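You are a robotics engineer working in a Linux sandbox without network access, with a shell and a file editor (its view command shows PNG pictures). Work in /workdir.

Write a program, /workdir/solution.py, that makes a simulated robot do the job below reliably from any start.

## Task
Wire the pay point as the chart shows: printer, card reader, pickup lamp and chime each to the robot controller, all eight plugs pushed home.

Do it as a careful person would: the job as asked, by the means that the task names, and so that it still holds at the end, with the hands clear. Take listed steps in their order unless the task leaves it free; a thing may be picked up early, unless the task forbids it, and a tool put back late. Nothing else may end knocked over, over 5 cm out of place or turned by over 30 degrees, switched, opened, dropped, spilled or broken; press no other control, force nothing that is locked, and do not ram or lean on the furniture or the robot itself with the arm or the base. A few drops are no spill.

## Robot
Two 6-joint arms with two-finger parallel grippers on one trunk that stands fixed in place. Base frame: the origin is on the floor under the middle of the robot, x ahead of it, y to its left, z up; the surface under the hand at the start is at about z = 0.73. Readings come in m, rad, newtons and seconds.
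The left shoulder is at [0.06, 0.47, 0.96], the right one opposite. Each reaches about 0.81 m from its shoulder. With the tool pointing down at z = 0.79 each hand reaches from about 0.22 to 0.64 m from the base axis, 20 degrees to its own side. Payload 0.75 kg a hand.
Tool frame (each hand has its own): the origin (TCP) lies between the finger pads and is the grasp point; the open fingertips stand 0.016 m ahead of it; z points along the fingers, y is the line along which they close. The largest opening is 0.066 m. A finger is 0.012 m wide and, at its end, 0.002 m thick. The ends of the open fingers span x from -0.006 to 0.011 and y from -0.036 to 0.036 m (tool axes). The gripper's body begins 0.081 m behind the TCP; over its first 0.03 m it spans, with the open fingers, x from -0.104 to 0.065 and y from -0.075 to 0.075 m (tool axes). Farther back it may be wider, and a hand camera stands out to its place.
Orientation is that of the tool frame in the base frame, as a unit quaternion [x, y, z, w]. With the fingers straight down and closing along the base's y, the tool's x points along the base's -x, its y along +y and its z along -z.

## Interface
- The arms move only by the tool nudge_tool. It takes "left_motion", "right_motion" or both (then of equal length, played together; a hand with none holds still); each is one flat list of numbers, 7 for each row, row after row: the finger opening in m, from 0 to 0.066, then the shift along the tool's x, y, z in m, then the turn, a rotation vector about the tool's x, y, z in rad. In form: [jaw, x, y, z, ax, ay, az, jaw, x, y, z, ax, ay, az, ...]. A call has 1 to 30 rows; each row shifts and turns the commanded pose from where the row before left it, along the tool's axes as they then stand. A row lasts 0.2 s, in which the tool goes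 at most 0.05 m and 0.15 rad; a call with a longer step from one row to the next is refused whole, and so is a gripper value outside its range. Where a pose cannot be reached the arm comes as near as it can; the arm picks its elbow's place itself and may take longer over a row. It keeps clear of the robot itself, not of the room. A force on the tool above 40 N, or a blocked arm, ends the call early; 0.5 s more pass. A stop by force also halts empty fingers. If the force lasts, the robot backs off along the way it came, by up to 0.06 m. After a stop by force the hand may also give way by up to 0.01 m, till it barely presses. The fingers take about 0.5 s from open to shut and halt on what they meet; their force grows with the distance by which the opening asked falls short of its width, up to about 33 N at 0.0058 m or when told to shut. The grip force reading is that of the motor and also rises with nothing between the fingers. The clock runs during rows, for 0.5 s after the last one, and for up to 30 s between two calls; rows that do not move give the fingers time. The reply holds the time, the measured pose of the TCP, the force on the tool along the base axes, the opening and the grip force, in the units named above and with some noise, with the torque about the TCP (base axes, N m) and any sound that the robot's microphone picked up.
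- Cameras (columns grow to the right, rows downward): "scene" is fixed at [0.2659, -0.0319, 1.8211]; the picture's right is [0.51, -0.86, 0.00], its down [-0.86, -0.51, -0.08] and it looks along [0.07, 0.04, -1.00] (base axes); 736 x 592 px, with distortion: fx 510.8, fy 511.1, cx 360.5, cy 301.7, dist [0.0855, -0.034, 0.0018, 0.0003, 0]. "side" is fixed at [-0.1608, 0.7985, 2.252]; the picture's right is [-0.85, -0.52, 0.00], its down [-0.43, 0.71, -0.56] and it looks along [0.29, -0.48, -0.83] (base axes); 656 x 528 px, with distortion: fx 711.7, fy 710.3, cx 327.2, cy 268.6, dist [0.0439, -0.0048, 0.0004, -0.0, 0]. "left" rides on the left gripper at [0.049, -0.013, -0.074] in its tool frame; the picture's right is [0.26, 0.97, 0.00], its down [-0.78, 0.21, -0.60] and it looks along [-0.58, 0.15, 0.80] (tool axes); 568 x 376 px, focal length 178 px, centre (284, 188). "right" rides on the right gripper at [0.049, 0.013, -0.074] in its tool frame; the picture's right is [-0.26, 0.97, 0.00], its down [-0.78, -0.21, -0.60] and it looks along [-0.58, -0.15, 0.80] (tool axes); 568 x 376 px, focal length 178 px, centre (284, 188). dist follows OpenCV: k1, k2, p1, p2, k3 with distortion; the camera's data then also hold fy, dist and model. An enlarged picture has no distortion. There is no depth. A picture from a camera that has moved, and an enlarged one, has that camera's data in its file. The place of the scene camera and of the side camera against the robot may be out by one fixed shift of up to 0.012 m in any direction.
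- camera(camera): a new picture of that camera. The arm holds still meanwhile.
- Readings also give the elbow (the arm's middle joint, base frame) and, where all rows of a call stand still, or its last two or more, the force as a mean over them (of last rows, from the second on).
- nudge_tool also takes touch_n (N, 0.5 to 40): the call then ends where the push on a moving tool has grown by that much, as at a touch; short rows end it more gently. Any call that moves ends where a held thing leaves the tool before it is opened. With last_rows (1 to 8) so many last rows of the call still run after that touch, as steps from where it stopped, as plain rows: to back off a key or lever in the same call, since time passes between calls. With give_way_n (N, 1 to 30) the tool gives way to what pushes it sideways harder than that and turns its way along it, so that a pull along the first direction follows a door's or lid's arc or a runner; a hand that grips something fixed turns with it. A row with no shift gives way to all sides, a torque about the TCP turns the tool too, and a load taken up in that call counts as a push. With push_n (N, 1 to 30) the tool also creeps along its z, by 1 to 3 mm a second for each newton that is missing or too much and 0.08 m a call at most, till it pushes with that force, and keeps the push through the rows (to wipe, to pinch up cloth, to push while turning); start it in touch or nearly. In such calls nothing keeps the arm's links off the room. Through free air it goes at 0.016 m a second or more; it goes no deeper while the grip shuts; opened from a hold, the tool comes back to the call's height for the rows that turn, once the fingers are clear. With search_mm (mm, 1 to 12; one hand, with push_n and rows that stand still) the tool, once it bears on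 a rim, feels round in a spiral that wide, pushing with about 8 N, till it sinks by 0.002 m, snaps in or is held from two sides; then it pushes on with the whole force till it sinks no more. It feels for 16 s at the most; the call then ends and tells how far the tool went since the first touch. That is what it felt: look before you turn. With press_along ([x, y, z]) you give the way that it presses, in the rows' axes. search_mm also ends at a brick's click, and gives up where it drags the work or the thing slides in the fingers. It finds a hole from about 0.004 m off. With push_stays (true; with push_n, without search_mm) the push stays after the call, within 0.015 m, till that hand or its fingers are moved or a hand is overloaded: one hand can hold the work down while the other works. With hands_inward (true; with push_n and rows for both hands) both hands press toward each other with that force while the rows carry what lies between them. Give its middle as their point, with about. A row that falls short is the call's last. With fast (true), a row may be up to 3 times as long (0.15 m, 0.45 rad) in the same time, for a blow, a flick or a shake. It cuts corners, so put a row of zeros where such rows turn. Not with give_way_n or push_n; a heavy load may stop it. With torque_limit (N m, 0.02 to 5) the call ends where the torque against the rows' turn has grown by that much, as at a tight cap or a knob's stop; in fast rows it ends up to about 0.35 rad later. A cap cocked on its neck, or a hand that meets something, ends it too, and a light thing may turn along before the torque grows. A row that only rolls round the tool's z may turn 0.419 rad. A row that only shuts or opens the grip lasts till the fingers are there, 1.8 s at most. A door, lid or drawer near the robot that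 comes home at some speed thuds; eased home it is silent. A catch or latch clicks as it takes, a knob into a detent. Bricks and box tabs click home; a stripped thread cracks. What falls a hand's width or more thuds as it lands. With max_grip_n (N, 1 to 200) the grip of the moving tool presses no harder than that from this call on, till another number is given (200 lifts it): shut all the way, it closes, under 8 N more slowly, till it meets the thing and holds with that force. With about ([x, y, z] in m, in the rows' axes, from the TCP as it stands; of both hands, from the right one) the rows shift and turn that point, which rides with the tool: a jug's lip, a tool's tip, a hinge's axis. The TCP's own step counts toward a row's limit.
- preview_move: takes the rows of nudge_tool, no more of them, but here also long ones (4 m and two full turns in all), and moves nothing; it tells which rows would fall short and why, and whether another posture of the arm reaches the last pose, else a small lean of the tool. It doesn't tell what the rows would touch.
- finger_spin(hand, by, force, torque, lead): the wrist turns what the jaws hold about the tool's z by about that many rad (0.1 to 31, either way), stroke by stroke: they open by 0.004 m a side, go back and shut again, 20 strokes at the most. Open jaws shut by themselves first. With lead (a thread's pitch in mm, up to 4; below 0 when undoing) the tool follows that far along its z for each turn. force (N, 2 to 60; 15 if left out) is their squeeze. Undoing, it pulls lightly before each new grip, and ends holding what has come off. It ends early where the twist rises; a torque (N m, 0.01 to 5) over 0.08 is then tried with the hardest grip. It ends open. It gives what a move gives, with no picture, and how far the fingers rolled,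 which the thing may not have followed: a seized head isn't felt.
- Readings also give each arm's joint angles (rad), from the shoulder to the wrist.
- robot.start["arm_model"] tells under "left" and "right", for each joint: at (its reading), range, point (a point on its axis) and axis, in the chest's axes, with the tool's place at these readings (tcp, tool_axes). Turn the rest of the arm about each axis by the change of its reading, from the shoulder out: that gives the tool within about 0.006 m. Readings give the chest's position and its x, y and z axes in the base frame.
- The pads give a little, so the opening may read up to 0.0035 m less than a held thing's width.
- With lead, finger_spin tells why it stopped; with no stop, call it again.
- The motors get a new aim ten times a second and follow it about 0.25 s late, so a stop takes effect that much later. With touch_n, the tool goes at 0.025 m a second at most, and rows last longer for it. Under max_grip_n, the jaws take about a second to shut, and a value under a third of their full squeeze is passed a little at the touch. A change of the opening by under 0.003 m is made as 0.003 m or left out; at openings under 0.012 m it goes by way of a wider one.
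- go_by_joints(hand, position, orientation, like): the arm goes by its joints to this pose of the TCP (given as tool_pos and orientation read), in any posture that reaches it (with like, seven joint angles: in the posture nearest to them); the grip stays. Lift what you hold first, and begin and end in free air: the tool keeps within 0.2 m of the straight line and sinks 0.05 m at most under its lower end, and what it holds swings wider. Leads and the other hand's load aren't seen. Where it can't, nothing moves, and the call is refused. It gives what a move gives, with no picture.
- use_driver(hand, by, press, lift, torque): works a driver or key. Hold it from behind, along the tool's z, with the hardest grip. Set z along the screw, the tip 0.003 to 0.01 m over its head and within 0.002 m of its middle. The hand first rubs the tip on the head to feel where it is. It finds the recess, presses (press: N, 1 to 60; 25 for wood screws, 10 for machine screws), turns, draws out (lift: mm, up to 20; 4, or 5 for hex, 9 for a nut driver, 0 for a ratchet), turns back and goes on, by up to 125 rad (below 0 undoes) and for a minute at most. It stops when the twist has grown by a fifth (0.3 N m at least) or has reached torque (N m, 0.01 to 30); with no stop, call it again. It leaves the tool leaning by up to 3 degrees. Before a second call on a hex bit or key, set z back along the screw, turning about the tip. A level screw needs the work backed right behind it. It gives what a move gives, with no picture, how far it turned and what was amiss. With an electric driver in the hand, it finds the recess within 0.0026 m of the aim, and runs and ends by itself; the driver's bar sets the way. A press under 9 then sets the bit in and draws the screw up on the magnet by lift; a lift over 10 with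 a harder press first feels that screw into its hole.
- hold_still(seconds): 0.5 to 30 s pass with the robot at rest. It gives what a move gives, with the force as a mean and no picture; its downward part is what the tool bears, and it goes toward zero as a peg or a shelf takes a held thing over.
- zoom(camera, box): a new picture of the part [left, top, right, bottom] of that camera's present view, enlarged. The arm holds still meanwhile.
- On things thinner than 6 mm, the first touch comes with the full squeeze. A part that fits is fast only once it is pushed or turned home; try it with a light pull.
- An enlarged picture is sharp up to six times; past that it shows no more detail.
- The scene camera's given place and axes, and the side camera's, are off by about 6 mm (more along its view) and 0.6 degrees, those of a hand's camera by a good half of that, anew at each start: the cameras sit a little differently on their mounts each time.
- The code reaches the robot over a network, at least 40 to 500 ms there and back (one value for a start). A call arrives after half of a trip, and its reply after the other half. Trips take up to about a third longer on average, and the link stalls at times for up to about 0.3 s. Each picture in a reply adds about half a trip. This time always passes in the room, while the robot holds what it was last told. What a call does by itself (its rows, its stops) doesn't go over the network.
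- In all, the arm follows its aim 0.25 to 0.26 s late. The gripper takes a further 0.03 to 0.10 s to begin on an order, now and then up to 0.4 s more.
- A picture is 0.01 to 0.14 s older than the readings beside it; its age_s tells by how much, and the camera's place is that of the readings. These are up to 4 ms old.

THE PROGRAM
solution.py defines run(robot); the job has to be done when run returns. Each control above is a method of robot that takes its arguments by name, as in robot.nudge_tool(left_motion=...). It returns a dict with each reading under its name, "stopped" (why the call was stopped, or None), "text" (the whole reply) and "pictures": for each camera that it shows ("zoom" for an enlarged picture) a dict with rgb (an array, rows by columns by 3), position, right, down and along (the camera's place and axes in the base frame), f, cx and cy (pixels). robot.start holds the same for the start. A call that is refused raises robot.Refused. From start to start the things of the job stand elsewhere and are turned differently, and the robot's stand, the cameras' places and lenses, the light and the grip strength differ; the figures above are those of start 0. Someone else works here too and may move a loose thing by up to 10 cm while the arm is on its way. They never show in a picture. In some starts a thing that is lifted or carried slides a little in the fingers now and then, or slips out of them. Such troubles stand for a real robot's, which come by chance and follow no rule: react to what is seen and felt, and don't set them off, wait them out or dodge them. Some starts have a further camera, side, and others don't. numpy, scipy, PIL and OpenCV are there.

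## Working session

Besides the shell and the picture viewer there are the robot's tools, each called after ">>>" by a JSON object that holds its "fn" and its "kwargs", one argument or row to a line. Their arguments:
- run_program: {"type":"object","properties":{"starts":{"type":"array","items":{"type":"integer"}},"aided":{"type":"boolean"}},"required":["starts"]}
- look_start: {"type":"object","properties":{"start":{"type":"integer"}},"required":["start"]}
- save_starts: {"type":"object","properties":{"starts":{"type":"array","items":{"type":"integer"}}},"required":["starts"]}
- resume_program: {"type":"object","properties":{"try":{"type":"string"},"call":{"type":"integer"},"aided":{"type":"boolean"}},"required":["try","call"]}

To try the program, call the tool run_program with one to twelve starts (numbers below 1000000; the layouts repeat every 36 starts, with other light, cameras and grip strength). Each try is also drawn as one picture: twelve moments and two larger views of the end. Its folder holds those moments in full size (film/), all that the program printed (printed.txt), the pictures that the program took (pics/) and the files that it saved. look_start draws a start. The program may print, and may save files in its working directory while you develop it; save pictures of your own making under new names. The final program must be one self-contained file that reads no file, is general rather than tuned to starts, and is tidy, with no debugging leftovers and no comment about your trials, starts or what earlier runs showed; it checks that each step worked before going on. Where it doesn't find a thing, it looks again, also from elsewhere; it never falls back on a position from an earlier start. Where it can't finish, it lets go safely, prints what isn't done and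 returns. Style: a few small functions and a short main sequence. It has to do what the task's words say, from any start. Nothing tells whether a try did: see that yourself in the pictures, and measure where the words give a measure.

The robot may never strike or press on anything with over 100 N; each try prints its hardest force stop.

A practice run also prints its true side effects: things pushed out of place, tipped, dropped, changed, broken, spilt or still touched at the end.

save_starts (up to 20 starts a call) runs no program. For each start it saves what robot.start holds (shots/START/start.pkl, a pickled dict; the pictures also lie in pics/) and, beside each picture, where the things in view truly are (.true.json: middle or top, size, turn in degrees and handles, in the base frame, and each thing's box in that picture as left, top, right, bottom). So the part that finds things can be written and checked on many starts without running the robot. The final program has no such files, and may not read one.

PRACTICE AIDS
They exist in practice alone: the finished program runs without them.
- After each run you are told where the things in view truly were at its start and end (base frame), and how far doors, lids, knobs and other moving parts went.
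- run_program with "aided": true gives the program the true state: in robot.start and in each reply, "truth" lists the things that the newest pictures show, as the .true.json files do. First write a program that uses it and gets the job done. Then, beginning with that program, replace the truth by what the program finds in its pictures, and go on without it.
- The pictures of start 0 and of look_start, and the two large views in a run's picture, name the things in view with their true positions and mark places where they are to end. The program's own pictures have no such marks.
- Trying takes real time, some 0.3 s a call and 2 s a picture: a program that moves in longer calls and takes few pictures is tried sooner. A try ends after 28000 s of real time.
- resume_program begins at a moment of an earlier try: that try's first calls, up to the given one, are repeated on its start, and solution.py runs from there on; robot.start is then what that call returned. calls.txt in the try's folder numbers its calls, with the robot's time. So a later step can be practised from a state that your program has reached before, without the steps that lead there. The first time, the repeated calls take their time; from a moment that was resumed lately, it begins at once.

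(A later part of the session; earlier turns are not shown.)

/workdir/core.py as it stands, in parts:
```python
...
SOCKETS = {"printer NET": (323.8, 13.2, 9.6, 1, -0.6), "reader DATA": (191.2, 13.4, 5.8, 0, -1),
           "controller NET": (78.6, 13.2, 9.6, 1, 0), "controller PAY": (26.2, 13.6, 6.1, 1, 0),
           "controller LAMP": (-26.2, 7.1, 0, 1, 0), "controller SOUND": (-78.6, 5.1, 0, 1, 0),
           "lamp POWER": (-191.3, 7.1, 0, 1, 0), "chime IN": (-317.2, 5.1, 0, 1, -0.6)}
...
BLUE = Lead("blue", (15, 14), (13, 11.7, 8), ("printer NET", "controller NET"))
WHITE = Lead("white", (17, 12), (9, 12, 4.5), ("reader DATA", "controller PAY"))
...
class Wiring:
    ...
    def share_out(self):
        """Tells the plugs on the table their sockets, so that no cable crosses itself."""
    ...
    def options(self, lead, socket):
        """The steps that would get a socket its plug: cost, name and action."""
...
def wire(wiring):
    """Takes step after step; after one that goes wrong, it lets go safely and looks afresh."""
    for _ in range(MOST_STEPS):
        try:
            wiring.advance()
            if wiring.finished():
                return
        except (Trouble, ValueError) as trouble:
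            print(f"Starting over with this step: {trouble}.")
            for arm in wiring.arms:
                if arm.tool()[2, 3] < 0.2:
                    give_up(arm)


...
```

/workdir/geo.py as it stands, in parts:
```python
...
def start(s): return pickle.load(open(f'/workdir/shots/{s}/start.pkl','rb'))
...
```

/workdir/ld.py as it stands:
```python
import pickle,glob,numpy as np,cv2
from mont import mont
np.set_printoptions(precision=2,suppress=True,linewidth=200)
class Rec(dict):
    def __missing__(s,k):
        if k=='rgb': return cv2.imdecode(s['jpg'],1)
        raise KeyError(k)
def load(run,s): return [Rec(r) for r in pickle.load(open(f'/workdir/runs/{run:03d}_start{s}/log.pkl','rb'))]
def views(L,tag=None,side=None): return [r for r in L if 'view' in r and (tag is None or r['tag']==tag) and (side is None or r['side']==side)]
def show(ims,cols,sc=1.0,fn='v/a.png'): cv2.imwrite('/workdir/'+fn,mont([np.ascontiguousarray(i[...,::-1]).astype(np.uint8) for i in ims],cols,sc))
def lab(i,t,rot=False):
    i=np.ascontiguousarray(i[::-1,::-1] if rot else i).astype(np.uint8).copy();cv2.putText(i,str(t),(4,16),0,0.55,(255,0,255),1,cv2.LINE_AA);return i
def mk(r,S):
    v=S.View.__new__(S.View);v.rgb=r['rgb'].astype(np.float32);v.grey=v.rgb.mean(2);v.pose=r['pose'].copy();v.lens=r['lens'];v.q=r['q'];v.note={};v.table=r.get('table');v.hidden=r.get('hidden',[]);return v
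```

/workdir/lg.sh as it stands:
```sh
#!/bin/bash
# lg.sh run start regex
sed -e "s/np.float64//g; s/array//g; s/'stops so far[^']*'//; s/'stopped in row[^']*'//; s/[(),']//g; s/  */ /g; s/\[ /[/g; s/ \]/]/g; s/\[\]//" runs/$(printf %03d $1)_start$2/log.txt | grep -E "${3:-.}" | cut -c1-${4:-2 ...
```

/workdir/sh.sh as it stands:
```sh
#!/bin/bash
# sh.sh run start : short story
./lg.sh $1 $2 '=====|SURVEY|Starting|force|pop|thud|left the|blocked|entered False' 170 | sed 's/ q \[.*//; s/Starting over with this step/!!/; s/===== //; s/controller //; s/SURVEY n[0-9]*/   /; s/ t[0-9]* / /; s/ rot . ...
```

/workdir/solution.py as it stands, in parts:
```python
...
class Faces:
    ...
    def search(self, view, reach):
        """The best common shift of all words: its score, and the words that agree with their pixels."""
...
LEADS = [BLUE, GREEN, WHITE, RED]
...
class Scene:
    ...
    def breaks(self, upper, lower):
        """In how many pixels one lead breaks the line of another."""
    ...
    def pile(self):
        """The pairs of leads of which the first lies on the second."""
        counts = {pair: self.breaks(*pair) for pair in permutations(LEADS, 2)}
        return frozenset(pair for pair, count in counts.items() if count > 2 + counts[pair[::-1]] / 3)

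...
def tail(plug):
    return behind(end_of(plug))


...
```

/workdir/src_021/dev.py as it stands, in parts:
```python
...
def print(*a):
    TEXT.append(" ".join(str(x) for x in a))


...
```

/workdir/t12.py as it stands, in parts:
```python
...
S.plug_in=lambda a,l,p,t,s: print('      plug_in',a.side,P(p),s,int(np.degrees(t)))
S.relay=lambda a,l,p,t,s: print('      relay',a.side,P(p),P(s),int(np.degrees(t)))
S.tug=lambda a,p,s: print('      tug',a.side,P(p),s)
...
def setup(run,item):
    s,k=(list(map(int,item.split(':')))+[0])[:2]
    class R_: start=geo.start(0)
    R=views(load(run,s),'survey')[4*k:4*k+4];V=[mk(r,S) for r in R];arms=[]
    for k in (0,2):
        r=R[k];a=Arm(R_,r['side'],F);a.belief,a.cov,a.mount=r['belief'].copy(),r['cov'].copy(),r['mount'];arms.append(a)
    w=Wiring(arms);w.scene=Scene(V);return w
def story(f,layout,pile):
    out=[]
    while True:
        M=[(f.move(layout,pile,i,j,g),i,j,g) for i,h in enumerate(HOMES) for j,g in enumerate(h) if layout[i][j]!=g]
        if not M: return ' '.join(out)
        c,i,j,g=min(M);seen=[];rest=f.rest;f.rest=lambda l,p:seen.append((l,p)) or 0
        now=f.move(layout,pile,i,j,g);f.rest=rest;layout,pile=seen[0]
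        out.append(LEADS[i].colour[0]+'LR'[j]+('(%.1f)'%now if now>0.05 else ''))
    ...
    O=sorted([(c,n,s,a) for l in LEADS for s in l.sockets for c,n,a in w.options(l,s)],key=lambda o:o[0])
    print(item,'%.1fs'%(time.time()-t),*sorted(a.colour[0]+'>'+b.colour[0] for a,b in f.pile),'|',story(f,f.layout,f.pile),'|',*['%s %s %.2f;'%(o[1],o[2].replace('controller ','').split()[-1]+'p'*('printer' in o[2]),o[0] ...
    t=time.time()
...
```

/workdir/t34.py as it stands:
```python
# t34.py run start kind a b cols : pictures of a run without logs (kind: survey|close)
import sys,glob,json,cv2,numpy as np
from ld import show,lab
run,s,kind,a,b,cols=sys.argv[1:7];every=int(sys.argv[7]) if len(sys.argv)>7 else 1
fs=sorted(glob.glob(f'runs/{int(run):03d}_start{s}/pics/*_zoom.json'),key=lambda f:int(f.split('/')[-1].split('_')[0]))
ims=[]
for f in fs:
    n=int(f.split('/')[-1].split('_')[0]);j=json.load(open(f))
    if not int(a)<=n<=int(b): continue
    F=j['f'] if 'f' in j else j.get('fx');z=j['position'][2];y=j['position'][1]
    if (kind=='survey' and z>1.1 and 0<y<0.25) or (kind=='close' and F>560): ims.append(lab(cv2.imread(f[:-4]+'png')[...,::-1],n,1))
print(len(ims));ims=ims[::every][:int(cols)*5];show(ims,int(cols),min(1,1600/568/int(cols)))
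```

View /workdir/v/a.png

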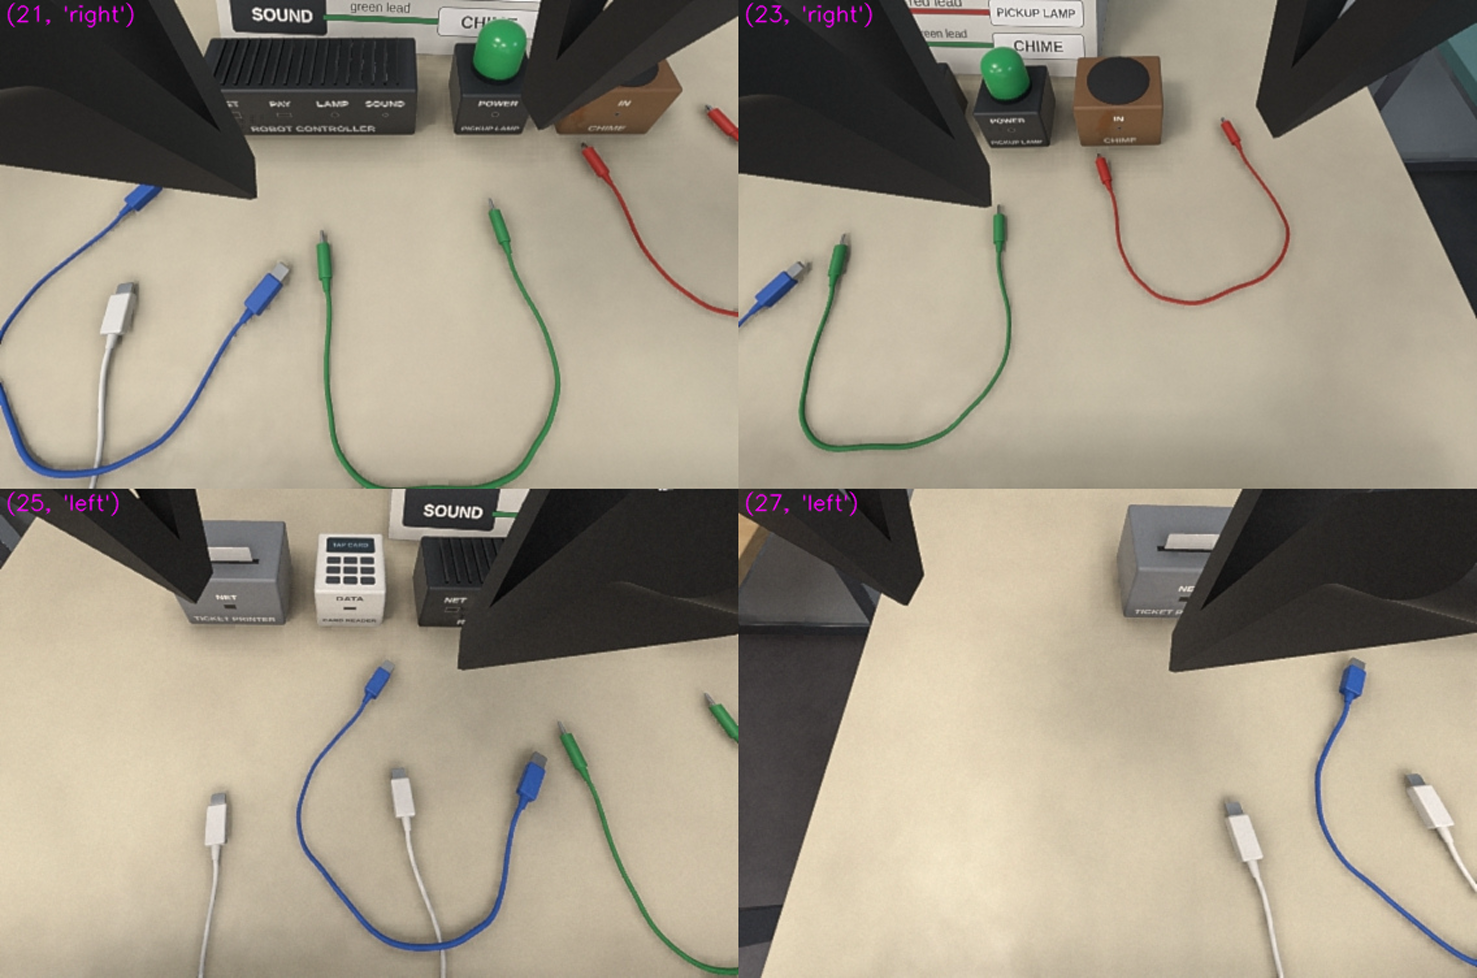

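View /workdir/runs/025_start326/pics/000_scene.png

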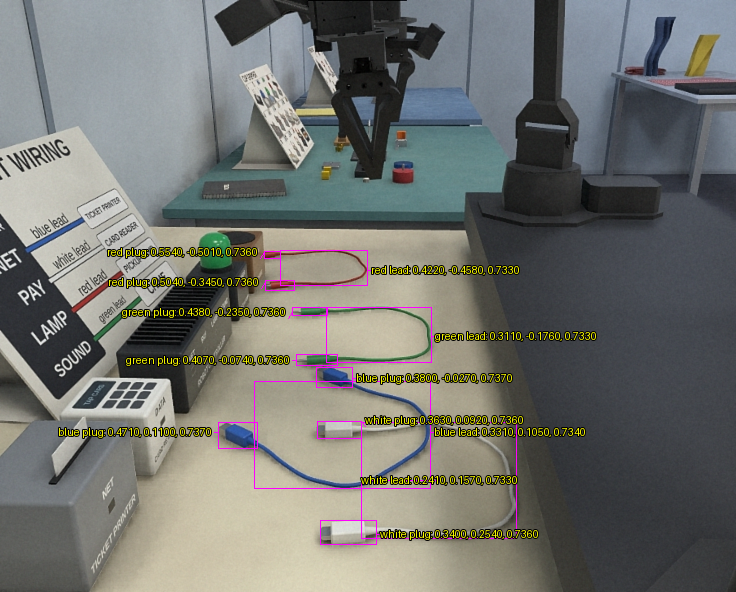

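```bash
cd /workdir && cp -r src src_024 && cp solution.py final_024.py && sed -i 's/S.relay=lambda a,l,p,t,s:/S.relay=lambda a,l,p,t,s,snug=False:/' t12.py && cat > t36.py <<'E'
# pile counts on logged first surveys
from t12 import *
import glob,re
for d in sorted(glob.glob('runs/0[12][0-9]_start*/log.pkl'),key=lambda d:(int(re.search(r'start(\d+)',d)[1])%36,d)):
    run,s=map(int,re.search(r'(\d+)_start(\d+)',d).groups())
    if run<15 or run>21: continue
    w=setup(run,str(s));sc=w.scene
    C={p:sc.breaks(*p) for p in permutations(LEADS,2)}
    E=sorted([(-tail(p)[1],l.colour[0]) for l in LEADS for p in sc.plugs[l]])
    print(s%36,run,s,''.join(e[1] for e in E),*['%s>%s:%d%s'%(a.colour[0],b.colour[0],n,'*'*((a,b) in sc.pile())) for (a,b),n in C.items() if n],flush=True)
E
python t36.py
```

```text
0 15 72 wwbgrgr r>g:28*
0 19 144 wwbbgrgr r>g:30*
1 16 109 wwbgbgrr g>b:8*
1 20 181 wwbgbgrr g>b:5*
2 17 146 wbwbggrr
2 21 182 wbwbggrr w>b:2
3 16 111 wwbbggrr w>b:4*
3 17 147 wwbbggrr
3 21 183 wwbbggrr
4 17 148 wwbbggrr
5 15 77 wbwbgrgr w>b:29* r>g:45*
6 17 150 wwbgbgrr b>g:50* w>b:13*
7 15 79 wwbgbgrr b>g:3 g>b:47*
7 16 115 wwbgbgrr b>g:3 g>b:44*
7 20 187 wwbgbgrr b>g:4 g>b:44*
8 17 152 wbwbgrgr g>r:1 r>g:34*
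9 17 153 wwbgbgrr b>g:3 g>b:42*
10 17 154 wwbbgrgr g>b:34* r>g:27*
11 17 155 wbwbgrgr b>w:36* r>g:46*
12 18 156 wwbbggrr
12 20 192 wwbbggrr
13 18 157 wwbgbgrr b>g:51*
14 18 158 wwbgbgrr b>g:51* g>b:1 w>b:1
15 18 159 wwbgbgrr g>b:29*
15 20 195 wwbgbgrr b>w:5* g>b:31* w>b:8*
16 16 124 wwbbgrgr b>w:12* r>g:27*
16 20 196 wwbbgrgr b>w:11* w>b:14* r>g:24*
17 18 161 wbwbgrgr g>r:26* w>b:44*
18 18 162 wwbgbgrr g>b:29* w>b:1
19 18 163 wwbgbgrr b>g:36*
20 16 128 wwbgbgrr b>g:3 g>b:34* w>b:7*
21 16 129 wwbgbrgr g>b:35* g>r:2 r>g:17*
21 20 201 wwbgbrgr g>b:38* g>r:2 r>g:17*
22 16 130 wbwgbgrr g>b:72* w>b:43*
22 21 202 wbwgbgrr b>w:3 g>b:72* w>b:39*
23 15 95 wwbgbgr g>b:49*
23 20 203 wwbgbgr g>b:51*
24 18 168 wwbgbrgr b>g:53* r>g:43*
25 19 169 wwbbggrr b>w:60* g>r:17* w>b:76* r>g:19*
25 21 205 wwbbggrr b>w:22 g>r:16* w>b:74* r>g:22*
26 19 170 wwbbgrgr w>b:4* r>g:36*
27 16 135 wwbgbrgr b>g:7 b>w:9* g>b:45* w>b:8* w>r:2 r>g:49*
27 21 207 wwbgbrgr b>g:5 g>b:41* r>g:51*
28 21 208 wwbbggrr g>r:15*
29 19 173 wwbbggrr b>g:60*
29 21 209 wwbbggrr b>g:55*
30 15 102 wwbgbgrr b>g:43*
30 21 210 wwbgbgrr b>g:37*
31 19 175 wwbbgrgr w>b:1 r>g:29*
32 15 104 wwbgbgrr b>g:8 g>b:55*
33 19 177 wwbgbgrr b>g:3 g>b:46*
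33 20 213 wwbgbgrr b>g:1 g>b:44*
34 19 178 wwbgbgrr b>g:6 g>b:52*
35 19 179 wwbbgrgr r>g:32*
```

```bash
cd /workdir && cat > t37.py <<'E'
from t12 import *
for run,item in ((17,'146'),(21,'182'),(17,'155'),(17,'152')):
  for pile in ([],[(BLUE,WHITE)],[(BLUE,WHITE),(WHITE,BLUE)]):
    w=setup(run,item);p0=w.scene.pile();w.scene.pile=lambda:frozenset([p for p in p0 if set(p)!={BLUE,WHITE}]+pile);w.share_out();f=w.forecast
    O=sorted([(c,n,s,a) for l in LEADS for s in l.sockets for c,n,a in w.options(l,s)],key=lambda o:o[0])
    print(item,*sorted(a.colour[0]+'>'+b.colour[0] for a,b in f.pile),'|',story(f,f.layout,f.pile),'|',*['%s %s %.2f;'%(o[1],o[2].replace('controller ','').split()[-1]+'p'*('printer' in o[2]),o[0]) for o in O[:9]])
    for o in O[:4]:
        if o[1]=='move': o[3]()
print(SOCKETS)
E
python t37.py; ./sh.sh 17 146 110; echo; ./sh.sh 17 155 110
```

```text
146 | gL rL(0.2) wR(0.1) bR(0.4) bL(0.4) rR(0.7) gR(2.0) wL(0.3) | move IN -1.87; move LAMP -1.03; move PAY -0.44; free IN -0.07; plug SOUND 0.00; plug LAMP 0.32; move NETp 0.34; move SOUND 0.59; move NET 0.66;
      relay right (-89 -184 10) (-130 -257 0) 10
      relay right (-21 -293 16) (-200 -116 0) 22
      relay left (-162 144 6) (-200 -3 0) 26
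146 b>w | gL wR(0.5) bR(0.4) bL(0.4) rL(0.2) rR(0.7) gR(2.0) wL(0.3) | move IN -1.87; move LAMP -1.03; move PAY -0.44; free IN -0.07; plug SOUND 0.00; move NET 0.26; plug LAMP 0.32; move NETp 0.44; move SOUND 0.59;
      relay right (-89 -184 10) (-130 -257 0) 10
      relay right (-21 -293 16) (-200 -116 0) 22
      relay left (-162 144 6) (-200 -3 0) 26
146 b>w w>b | gL wR(0.5) bR(0.4) bL(0.4) rL(0.2) rR(0.7) gR(2.0) wL(0.3) | move IN -1.87; move LAMP -1.03; move PAY -0.44; free IN -0.07; plug SOUND 0.00; plug LAMP 0.32; move NETp 0.44; move SOUND 0.59; free LAMP 0.77;
      relay right (-89 -184 10) (-130 -257 0) 10
      relay right (-21 -293 16) (-200 -116 0) 22
      relay left (-162 144 6) (-200 -3 0) 26
182 | gL wR(0.1) bR(0.4) bL(0.4) wL(0.3) rL(0.2) rR(0.7) gR(2.4) | move IN -2.27; move LAMP -1.43; free IN -0.47; move PAY -0.45; plug SOUND 0.00; plug LAMP 0.32; move NETp 0.34; free LAMP 0.37; move NET 0.57;
      relay right (-89 -183 10) (-130 -257 0) 10
      relay right (-21 -292 17) (-200 -116 0) 22
      relay left (-161 144 6) (-200 -3 0) 22
182 b>w | gL wR(0.5) bR(0.4) bL(0.4) wL(0.3) rL(0.2) rR(0.7) gR(2.4) | move IN -2.27; move LAMP -1.43; free IN -0.47; move PAY -0.45; plug SOUND 0.00; move NET 0.17; plug LAMP 0.32; free LAMP 0.37; move NETp 0.44;
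      relay right (-89 -183 10) (-130 -257 0) 10
      relay right (-21 -292 17) (-200 -116 0) 22
      relay left (-161 144 6) (-200 -3 0) 22
182 b>w w>b | gL wR(0.5) bR(0.4) bL(0.4) wL(0.3) rL(0.2) rR(0.7) gR(2.4) | move IN -2.27; move LAMP -1.43; free IN -0.47; move PAY -0.45; plug SOUND 0.00; plug LAMP 0.32; free LAMP 0.37; move NETp 0.44; move SOUND 0.59;
      relay right (-89 -183 10) (-130 -257 0) 10
      relay right (-21 -292 17) (-200 -116 0) 22
      relay left (-161 144 6) (-200 -3 0) 22
155 r>g | gL wR bR(0.3) wL bL(2.0) rL(0.1) rR(0.7) gR(1.2) | move NETp -0.90; move DATA -0.84; move IN -0.56; move POWER -0.39; move PAY -0.39; plug SOUND 0.00; plug PAY 0.00; plug NET 0.09; plug NETp 0.16;
      relay left (-103 170 0) (-95 353 0) 10
      relay left (-25 303 -3) (-200 221 0) 10
      relay right (-44 -212 25) (-165 -227 0) 22
      relay right (-104 -309 -24) (-130 -221 0) 10
155 b>w r>g | gL wR bR(0.3) wL bL(2.0) rL(0.1) rR(0.7) gR(1.2) | move NETp -0.90; move DATA -0.74; move IN -0.56; move POWER -0.39; plug SOUND 0.00; plug PAY 0.00; move PAY 0.01; plug NET 0.09; plug NETp 0.16;
      relay left (-103 170 0) (-95 353 0) 10
      relay left (-25 303 -3) (-200 251 0) 10
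      relay right (-44 -212 25) (-165 -227 0) 22
      relay right (-104 -309 -24) (-130 -221 0) 10
155 b>w r>g w>b | bR bL(0.4) gL wR(0.5) wL(1.9) rL(0.1) rR(0.7) gR(1.2) | move NETp -0.99; move DATA -0.93; move IN -0.56; move PAY -0.48; move POWER -0.39; plug NET 0.00; plug SOUND 0.00; plug NETp 0.07; plug PAY 0.31;
      relay left (-103 170 0) (-95 353 0) 10
      relay left (-25 303 -3) (-200 221 0) 10
      relay right (-44 -212 25) (-165 -227 0) 22
      relay left (-33 140 -2) (-165 -33 0) 16
152 r>g | bR wR(0.1) wL(0.7) bL(0.2) rR(0.7) rL gL(1.0) gR(1.1) | move PAY -0.89; move LAMP -0.60; move IN -0.39; move POWER -0.28; move SOUND -0.24; move DATA -0.01; plug NET 0.00; plug POWER 0.00; plug LAMP 0.01;
      relay left (-239 204 -36) (-165 56 0) 10
      relay right (-129 -128 0) (-200 3 0) 10
      relay right (-25 -222 -3) (-200 -197 0) 26
      relay right (-135 -293 -1) (-200 -251 0) 10
152 b>w r>g | bR wR(0.5) rR(0.7) wL(1.1) bL(0.2) rL gL(1.0) gR(1.1) | move PAY -0.89; move DATA -0.81; move LAMP -0.60; move IN -0.39; move POWER -0.28; move SOUND -0.24; plug NET 0.00; plug POWER 0.00; plug LAMP 0.01;
      relay left (-239 204 -36) (-165 56 0) 10
      relay left (-141 336 -36) (-200 311 0) 10
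      relay right (-129 -128 0) (-200 3 0) 10
      relay right (-25 -222 -3) (-200 -197 0) 26
152 b>w r>g w>b | bR wR(0.5) rR(0.7) wL(1.1) bL(0.2) rL gL(1.0) gR(1.1) | move PAY -0.89; move LAMP -0.60; move DATA -0.41; move IN -0.39; move POWER -0.28; move SOUND -0.24; plug NET 0.00; plug POWER 0.00; plug LAMP 0.01;
      relay left (-239 204 -36) (-165 56 0) 10
      relay right (-129 -128 0) (-200 3 0) 10
      relay left (-141 336 -36) (-200 311 0) 10
      relay right (-25 -222 -3) (-200 -197 0) 26
{'printer NET': (323.8, 13.2, 9.6, 1, -0.6), 'reader DATA': (191.2, 13.4, 5.8, 0, -1), 'controller NET': (78.6, 13.2, 9.6, 1, 0), 'controller PAY': (26.2, 13.6, 6.1, 1, 0), 'controller LAMP': (-26.2, 7.1, 0, 1, 0), 'controller SOUND': (-78.6, 5.1, 0, 1, 0), 'lamp POWER': (-191.3, 7.1, 0, 1, 0), 'chime IN': (-317.2, 5.1, 0, 1, -0.6)}
    b:-149 15 -34-57 153 -33 g:-120 -21 10-89 -184 10 w:-162 144 6-185 308 7 r:-21 -292 1728 -449 17
relay n29 R green -89 -184 10 -130 -257 0 tilt 10
    b:-150 15 -35-58 153 -33 g:-121 -20 14-132 -257 -3 w:-161 144 6-185 309 11 r:-22 -292 1828 -449 16
relay n57 L white -161 144 6 -200 -3 0 tilt 16
    b:-171 13 -3-71 152 1 g:-120 -20 14-132 -258 -3 w:-188 -22 -27-185 310 32 r:27 -450 18-22 -292 17
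plug_in n88 L blue -171 13 -3 NET tilt 32
    b:-76 149 -27 g:-119 -22 24-132 -258 -4 w:-185 309 31-163 -27 -93 r:-22 -292 1927 -449 17
plug_in n144 L blue -76 149 -27 printer NET tilt 22
    g:-119 -22 24-132 -258 -4 w:-184 310 27-163 -27 -93 r:-22 -292 1927 -450 17
plug_in n197 R green -119 -22 24 SOUND tilt 22
    g:-131 -263 -21 w:-184 310 28-153 -11 -98 r:-22 -293 1928 -449 17
plug_in n249 L white -184 310 28 reader DATA tilt 32
    g:-131 -263 -21 w:-156 -12 -117-153 -1 -106 r:-22 -292 2028 -450 17
plug_in n308 R red -22 -292 20 LAMP tilt 22
    g:-152 -249 -32 w:-153 -13 -110-154 2 -111 r:-45 -356 -56
plug_in n370 R red -45 -356 -56 lamp POWER tilt 22
    g:-152 -249 -32 w:-149 -15 -98-152 3 -104
plug_in n424 R green -152 -249 -32 chime IN tilt 22
    w:-150 -13 -100-152 2 -105
relay n481 R white -150 -13 -100 -130 56 0 tilt 10
!!: the white plug is not where it was seen.
    w:-154 -12 -114-154 3 -110
relay n506 R white -154 -12 -114 -130 56 0 tilt 10
!!: the white plug is not where it was seen.
    w:-155 -7 -111
tug n522 R -144 16 -120 [-0.04 0. 0.]
!!: the fingers do not hold the cable alone.
    w:-151 -13 -102-154 2 -106
relay n550 R white -151 -13 -102 -130 56 0 tilt 10
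!!: the white plug is not where it was seen.
    w:-151 -14 -100
tug n566 R -138 40 -100 [-0.04 0. 0.]
    w:-185 -13 -110
relay n589 R white -185 -13 -110 -130 26 0 tilt 10
    w:-100 -26 -48C
plug_in n619 R white -100 -26 -48 PAY tilt 32

    b:-103 170 0-105 4 0 g:-103 -59 25-44 -212 25 w:-33 140 -2-25 303 -3 r:-104 -309 -24-39 -156 -23
relay n27 L blue -103 170 0 -95 353 0 tilt 10
    b:-114 16 -56-92 358 17 g:-104 -59 25-44 -212 25 w:-33 140 -1-25 303 -3 r:-104 -309 -24-39 -156 -23
relay n55 R green -44 -212 25 -165 -227 0 tilt 22
    b:-114 16 -56-92 358 18 g:-103 -60 24-158 -220 21 w:-25 304 -2-33 140 -1 r:-43 -154 -9-182 -296 -24
plug_in n84 L blue -114 16 -56 NET tilt 22
    b:-93 358 30 g:-158 -221 21-103 -59 23 w:-25 303 -3-33 140 -1 r:-43 -154 -9-182 -297 -24
plug_in n137 R green -103 -59 23 SOUND tilt 22
    b:-93 358 29 g:-120 -234 -13 w:-25 304 -2-33 140 -1 r:-191 -301 -58-53 -167 -57
plug_in n188 R green -120 -234 -13 chime IN tilt 22
    b:-93 359 30 w:-25 303 -4-33 140 -2 r:-9 -168 -34-96 -422 -61
relay n240 R red -96 -422 -61 -95 -221 0 tilt 10
    b:-93 358 29 w:-33 140 -1-26 303 -2 r:-97 -218 1-9 -173 -20
plug_in n267 L white -33 140 -1 PAY tilt 38
    b:-98 353 50 w:-27 304 33 r:-9 -173 -19-97 -217 3
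plug_in n319 L white -27 304 33 reader DATA tilt 32
 entered False n345 tip [-0.81 -2.14 -3.52]
    b:-98 353 51 r:-97 -218 1-9 -173 -20
plug_in n375 L blue -98 353 51 printer NET tilt 22
    r:-97 -217 2-9 -173 -20
plug_in n425 R red -9 -173 -20 LAMP tilt 32
    r:-97 -228 -10
plug_in n476 R red -97 -228 -10 lamp POWER tilt 22
```

```bash
cd /workdir && cat runs/024_start326/printed.txt | sed 's/Starting over with this step: //' | uniq -c | head -60; wc -l runs/024_start326/calls.txt; python t34.py 24 326 survey 0 900 4 1
```

```text
      2 something is under the left fingers.
      2 the white plug is not where it was seen.
      2 the fingers do not hold the cable alone.
      2 the white plug is not where it was seen.
      1 the fingers do not hold the cable alone.
      1 the white plug is not where it was seen.
      2 the fingers do not hold the white plug alone.
      1 the fingers do not hold the cable alone.
      1 the fingers do not hold the white plug alone.
      1 the fingers do not hold the cable alone.
      2 the fingers do not hold the white plug alone.
      1 the fingers do not hold the cable alone.
      1 the white plug is not where it was seen.
      3 the fingers do not hold the white plug alone.
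      1 the white plug is not where it was seen.
      3 the fingers do not hold the white plug alone.
      1 the white plug is not where it was seen.
      6 the fingers do not hold the white plug alone.
      1 something is under the right fingers.
      1 Not plugged in: controller PAY.
1767 runs/024_start326/calls.txt
25
```

View /workdir/v/a.png

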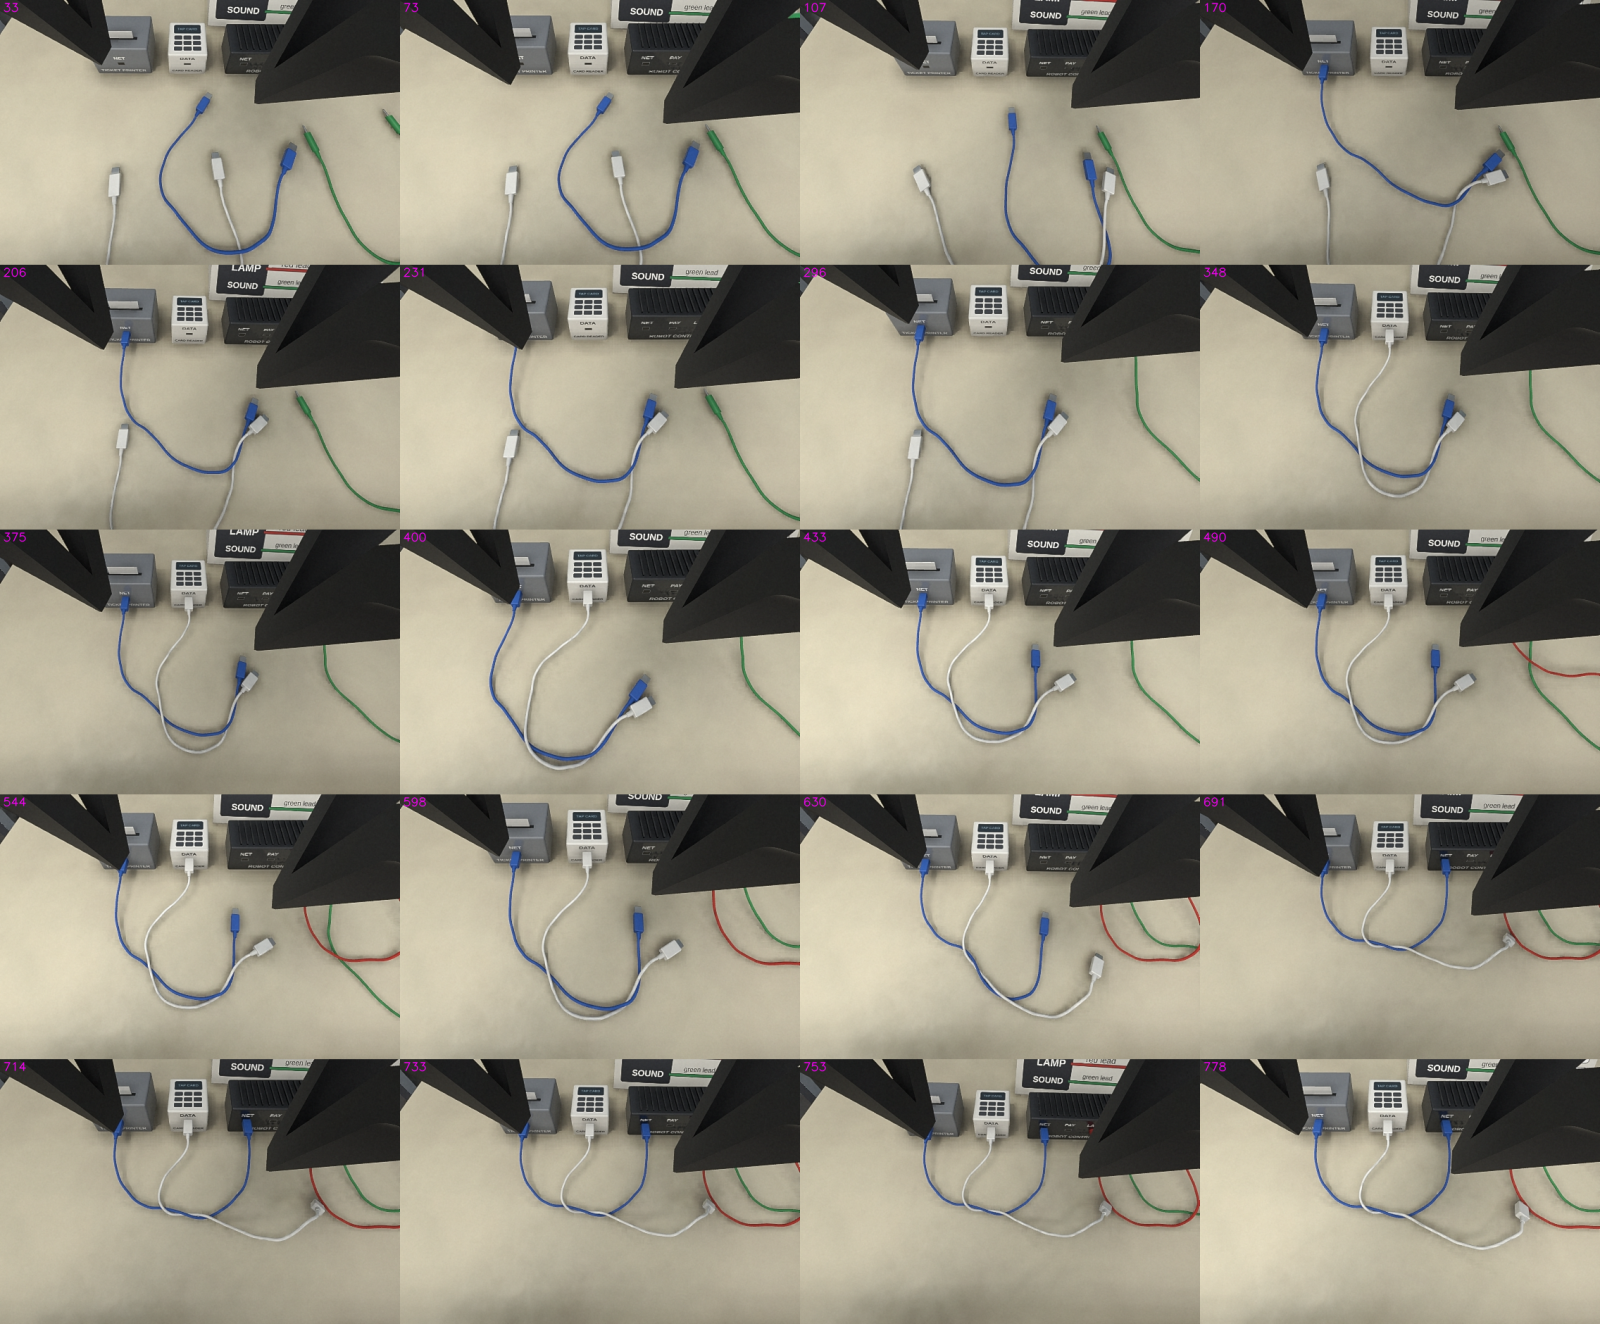

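```bash
cd /workdir && python t34.py 24 326 close 692 1200 5 1; cp v/a.png v/b.png; python t34.py 24 326 survey 900 1800 4 2; ls runs/024_start326/film
```

```text
24
34
00_0s.png
01_65s.png
02_178s.png
03_310s.png
04_527s.png
05_833s.png
06_1268s.png
07_1566s.png
08_1935s.png
09_2383s.png
10_3088s.png
11_3775s.png
```

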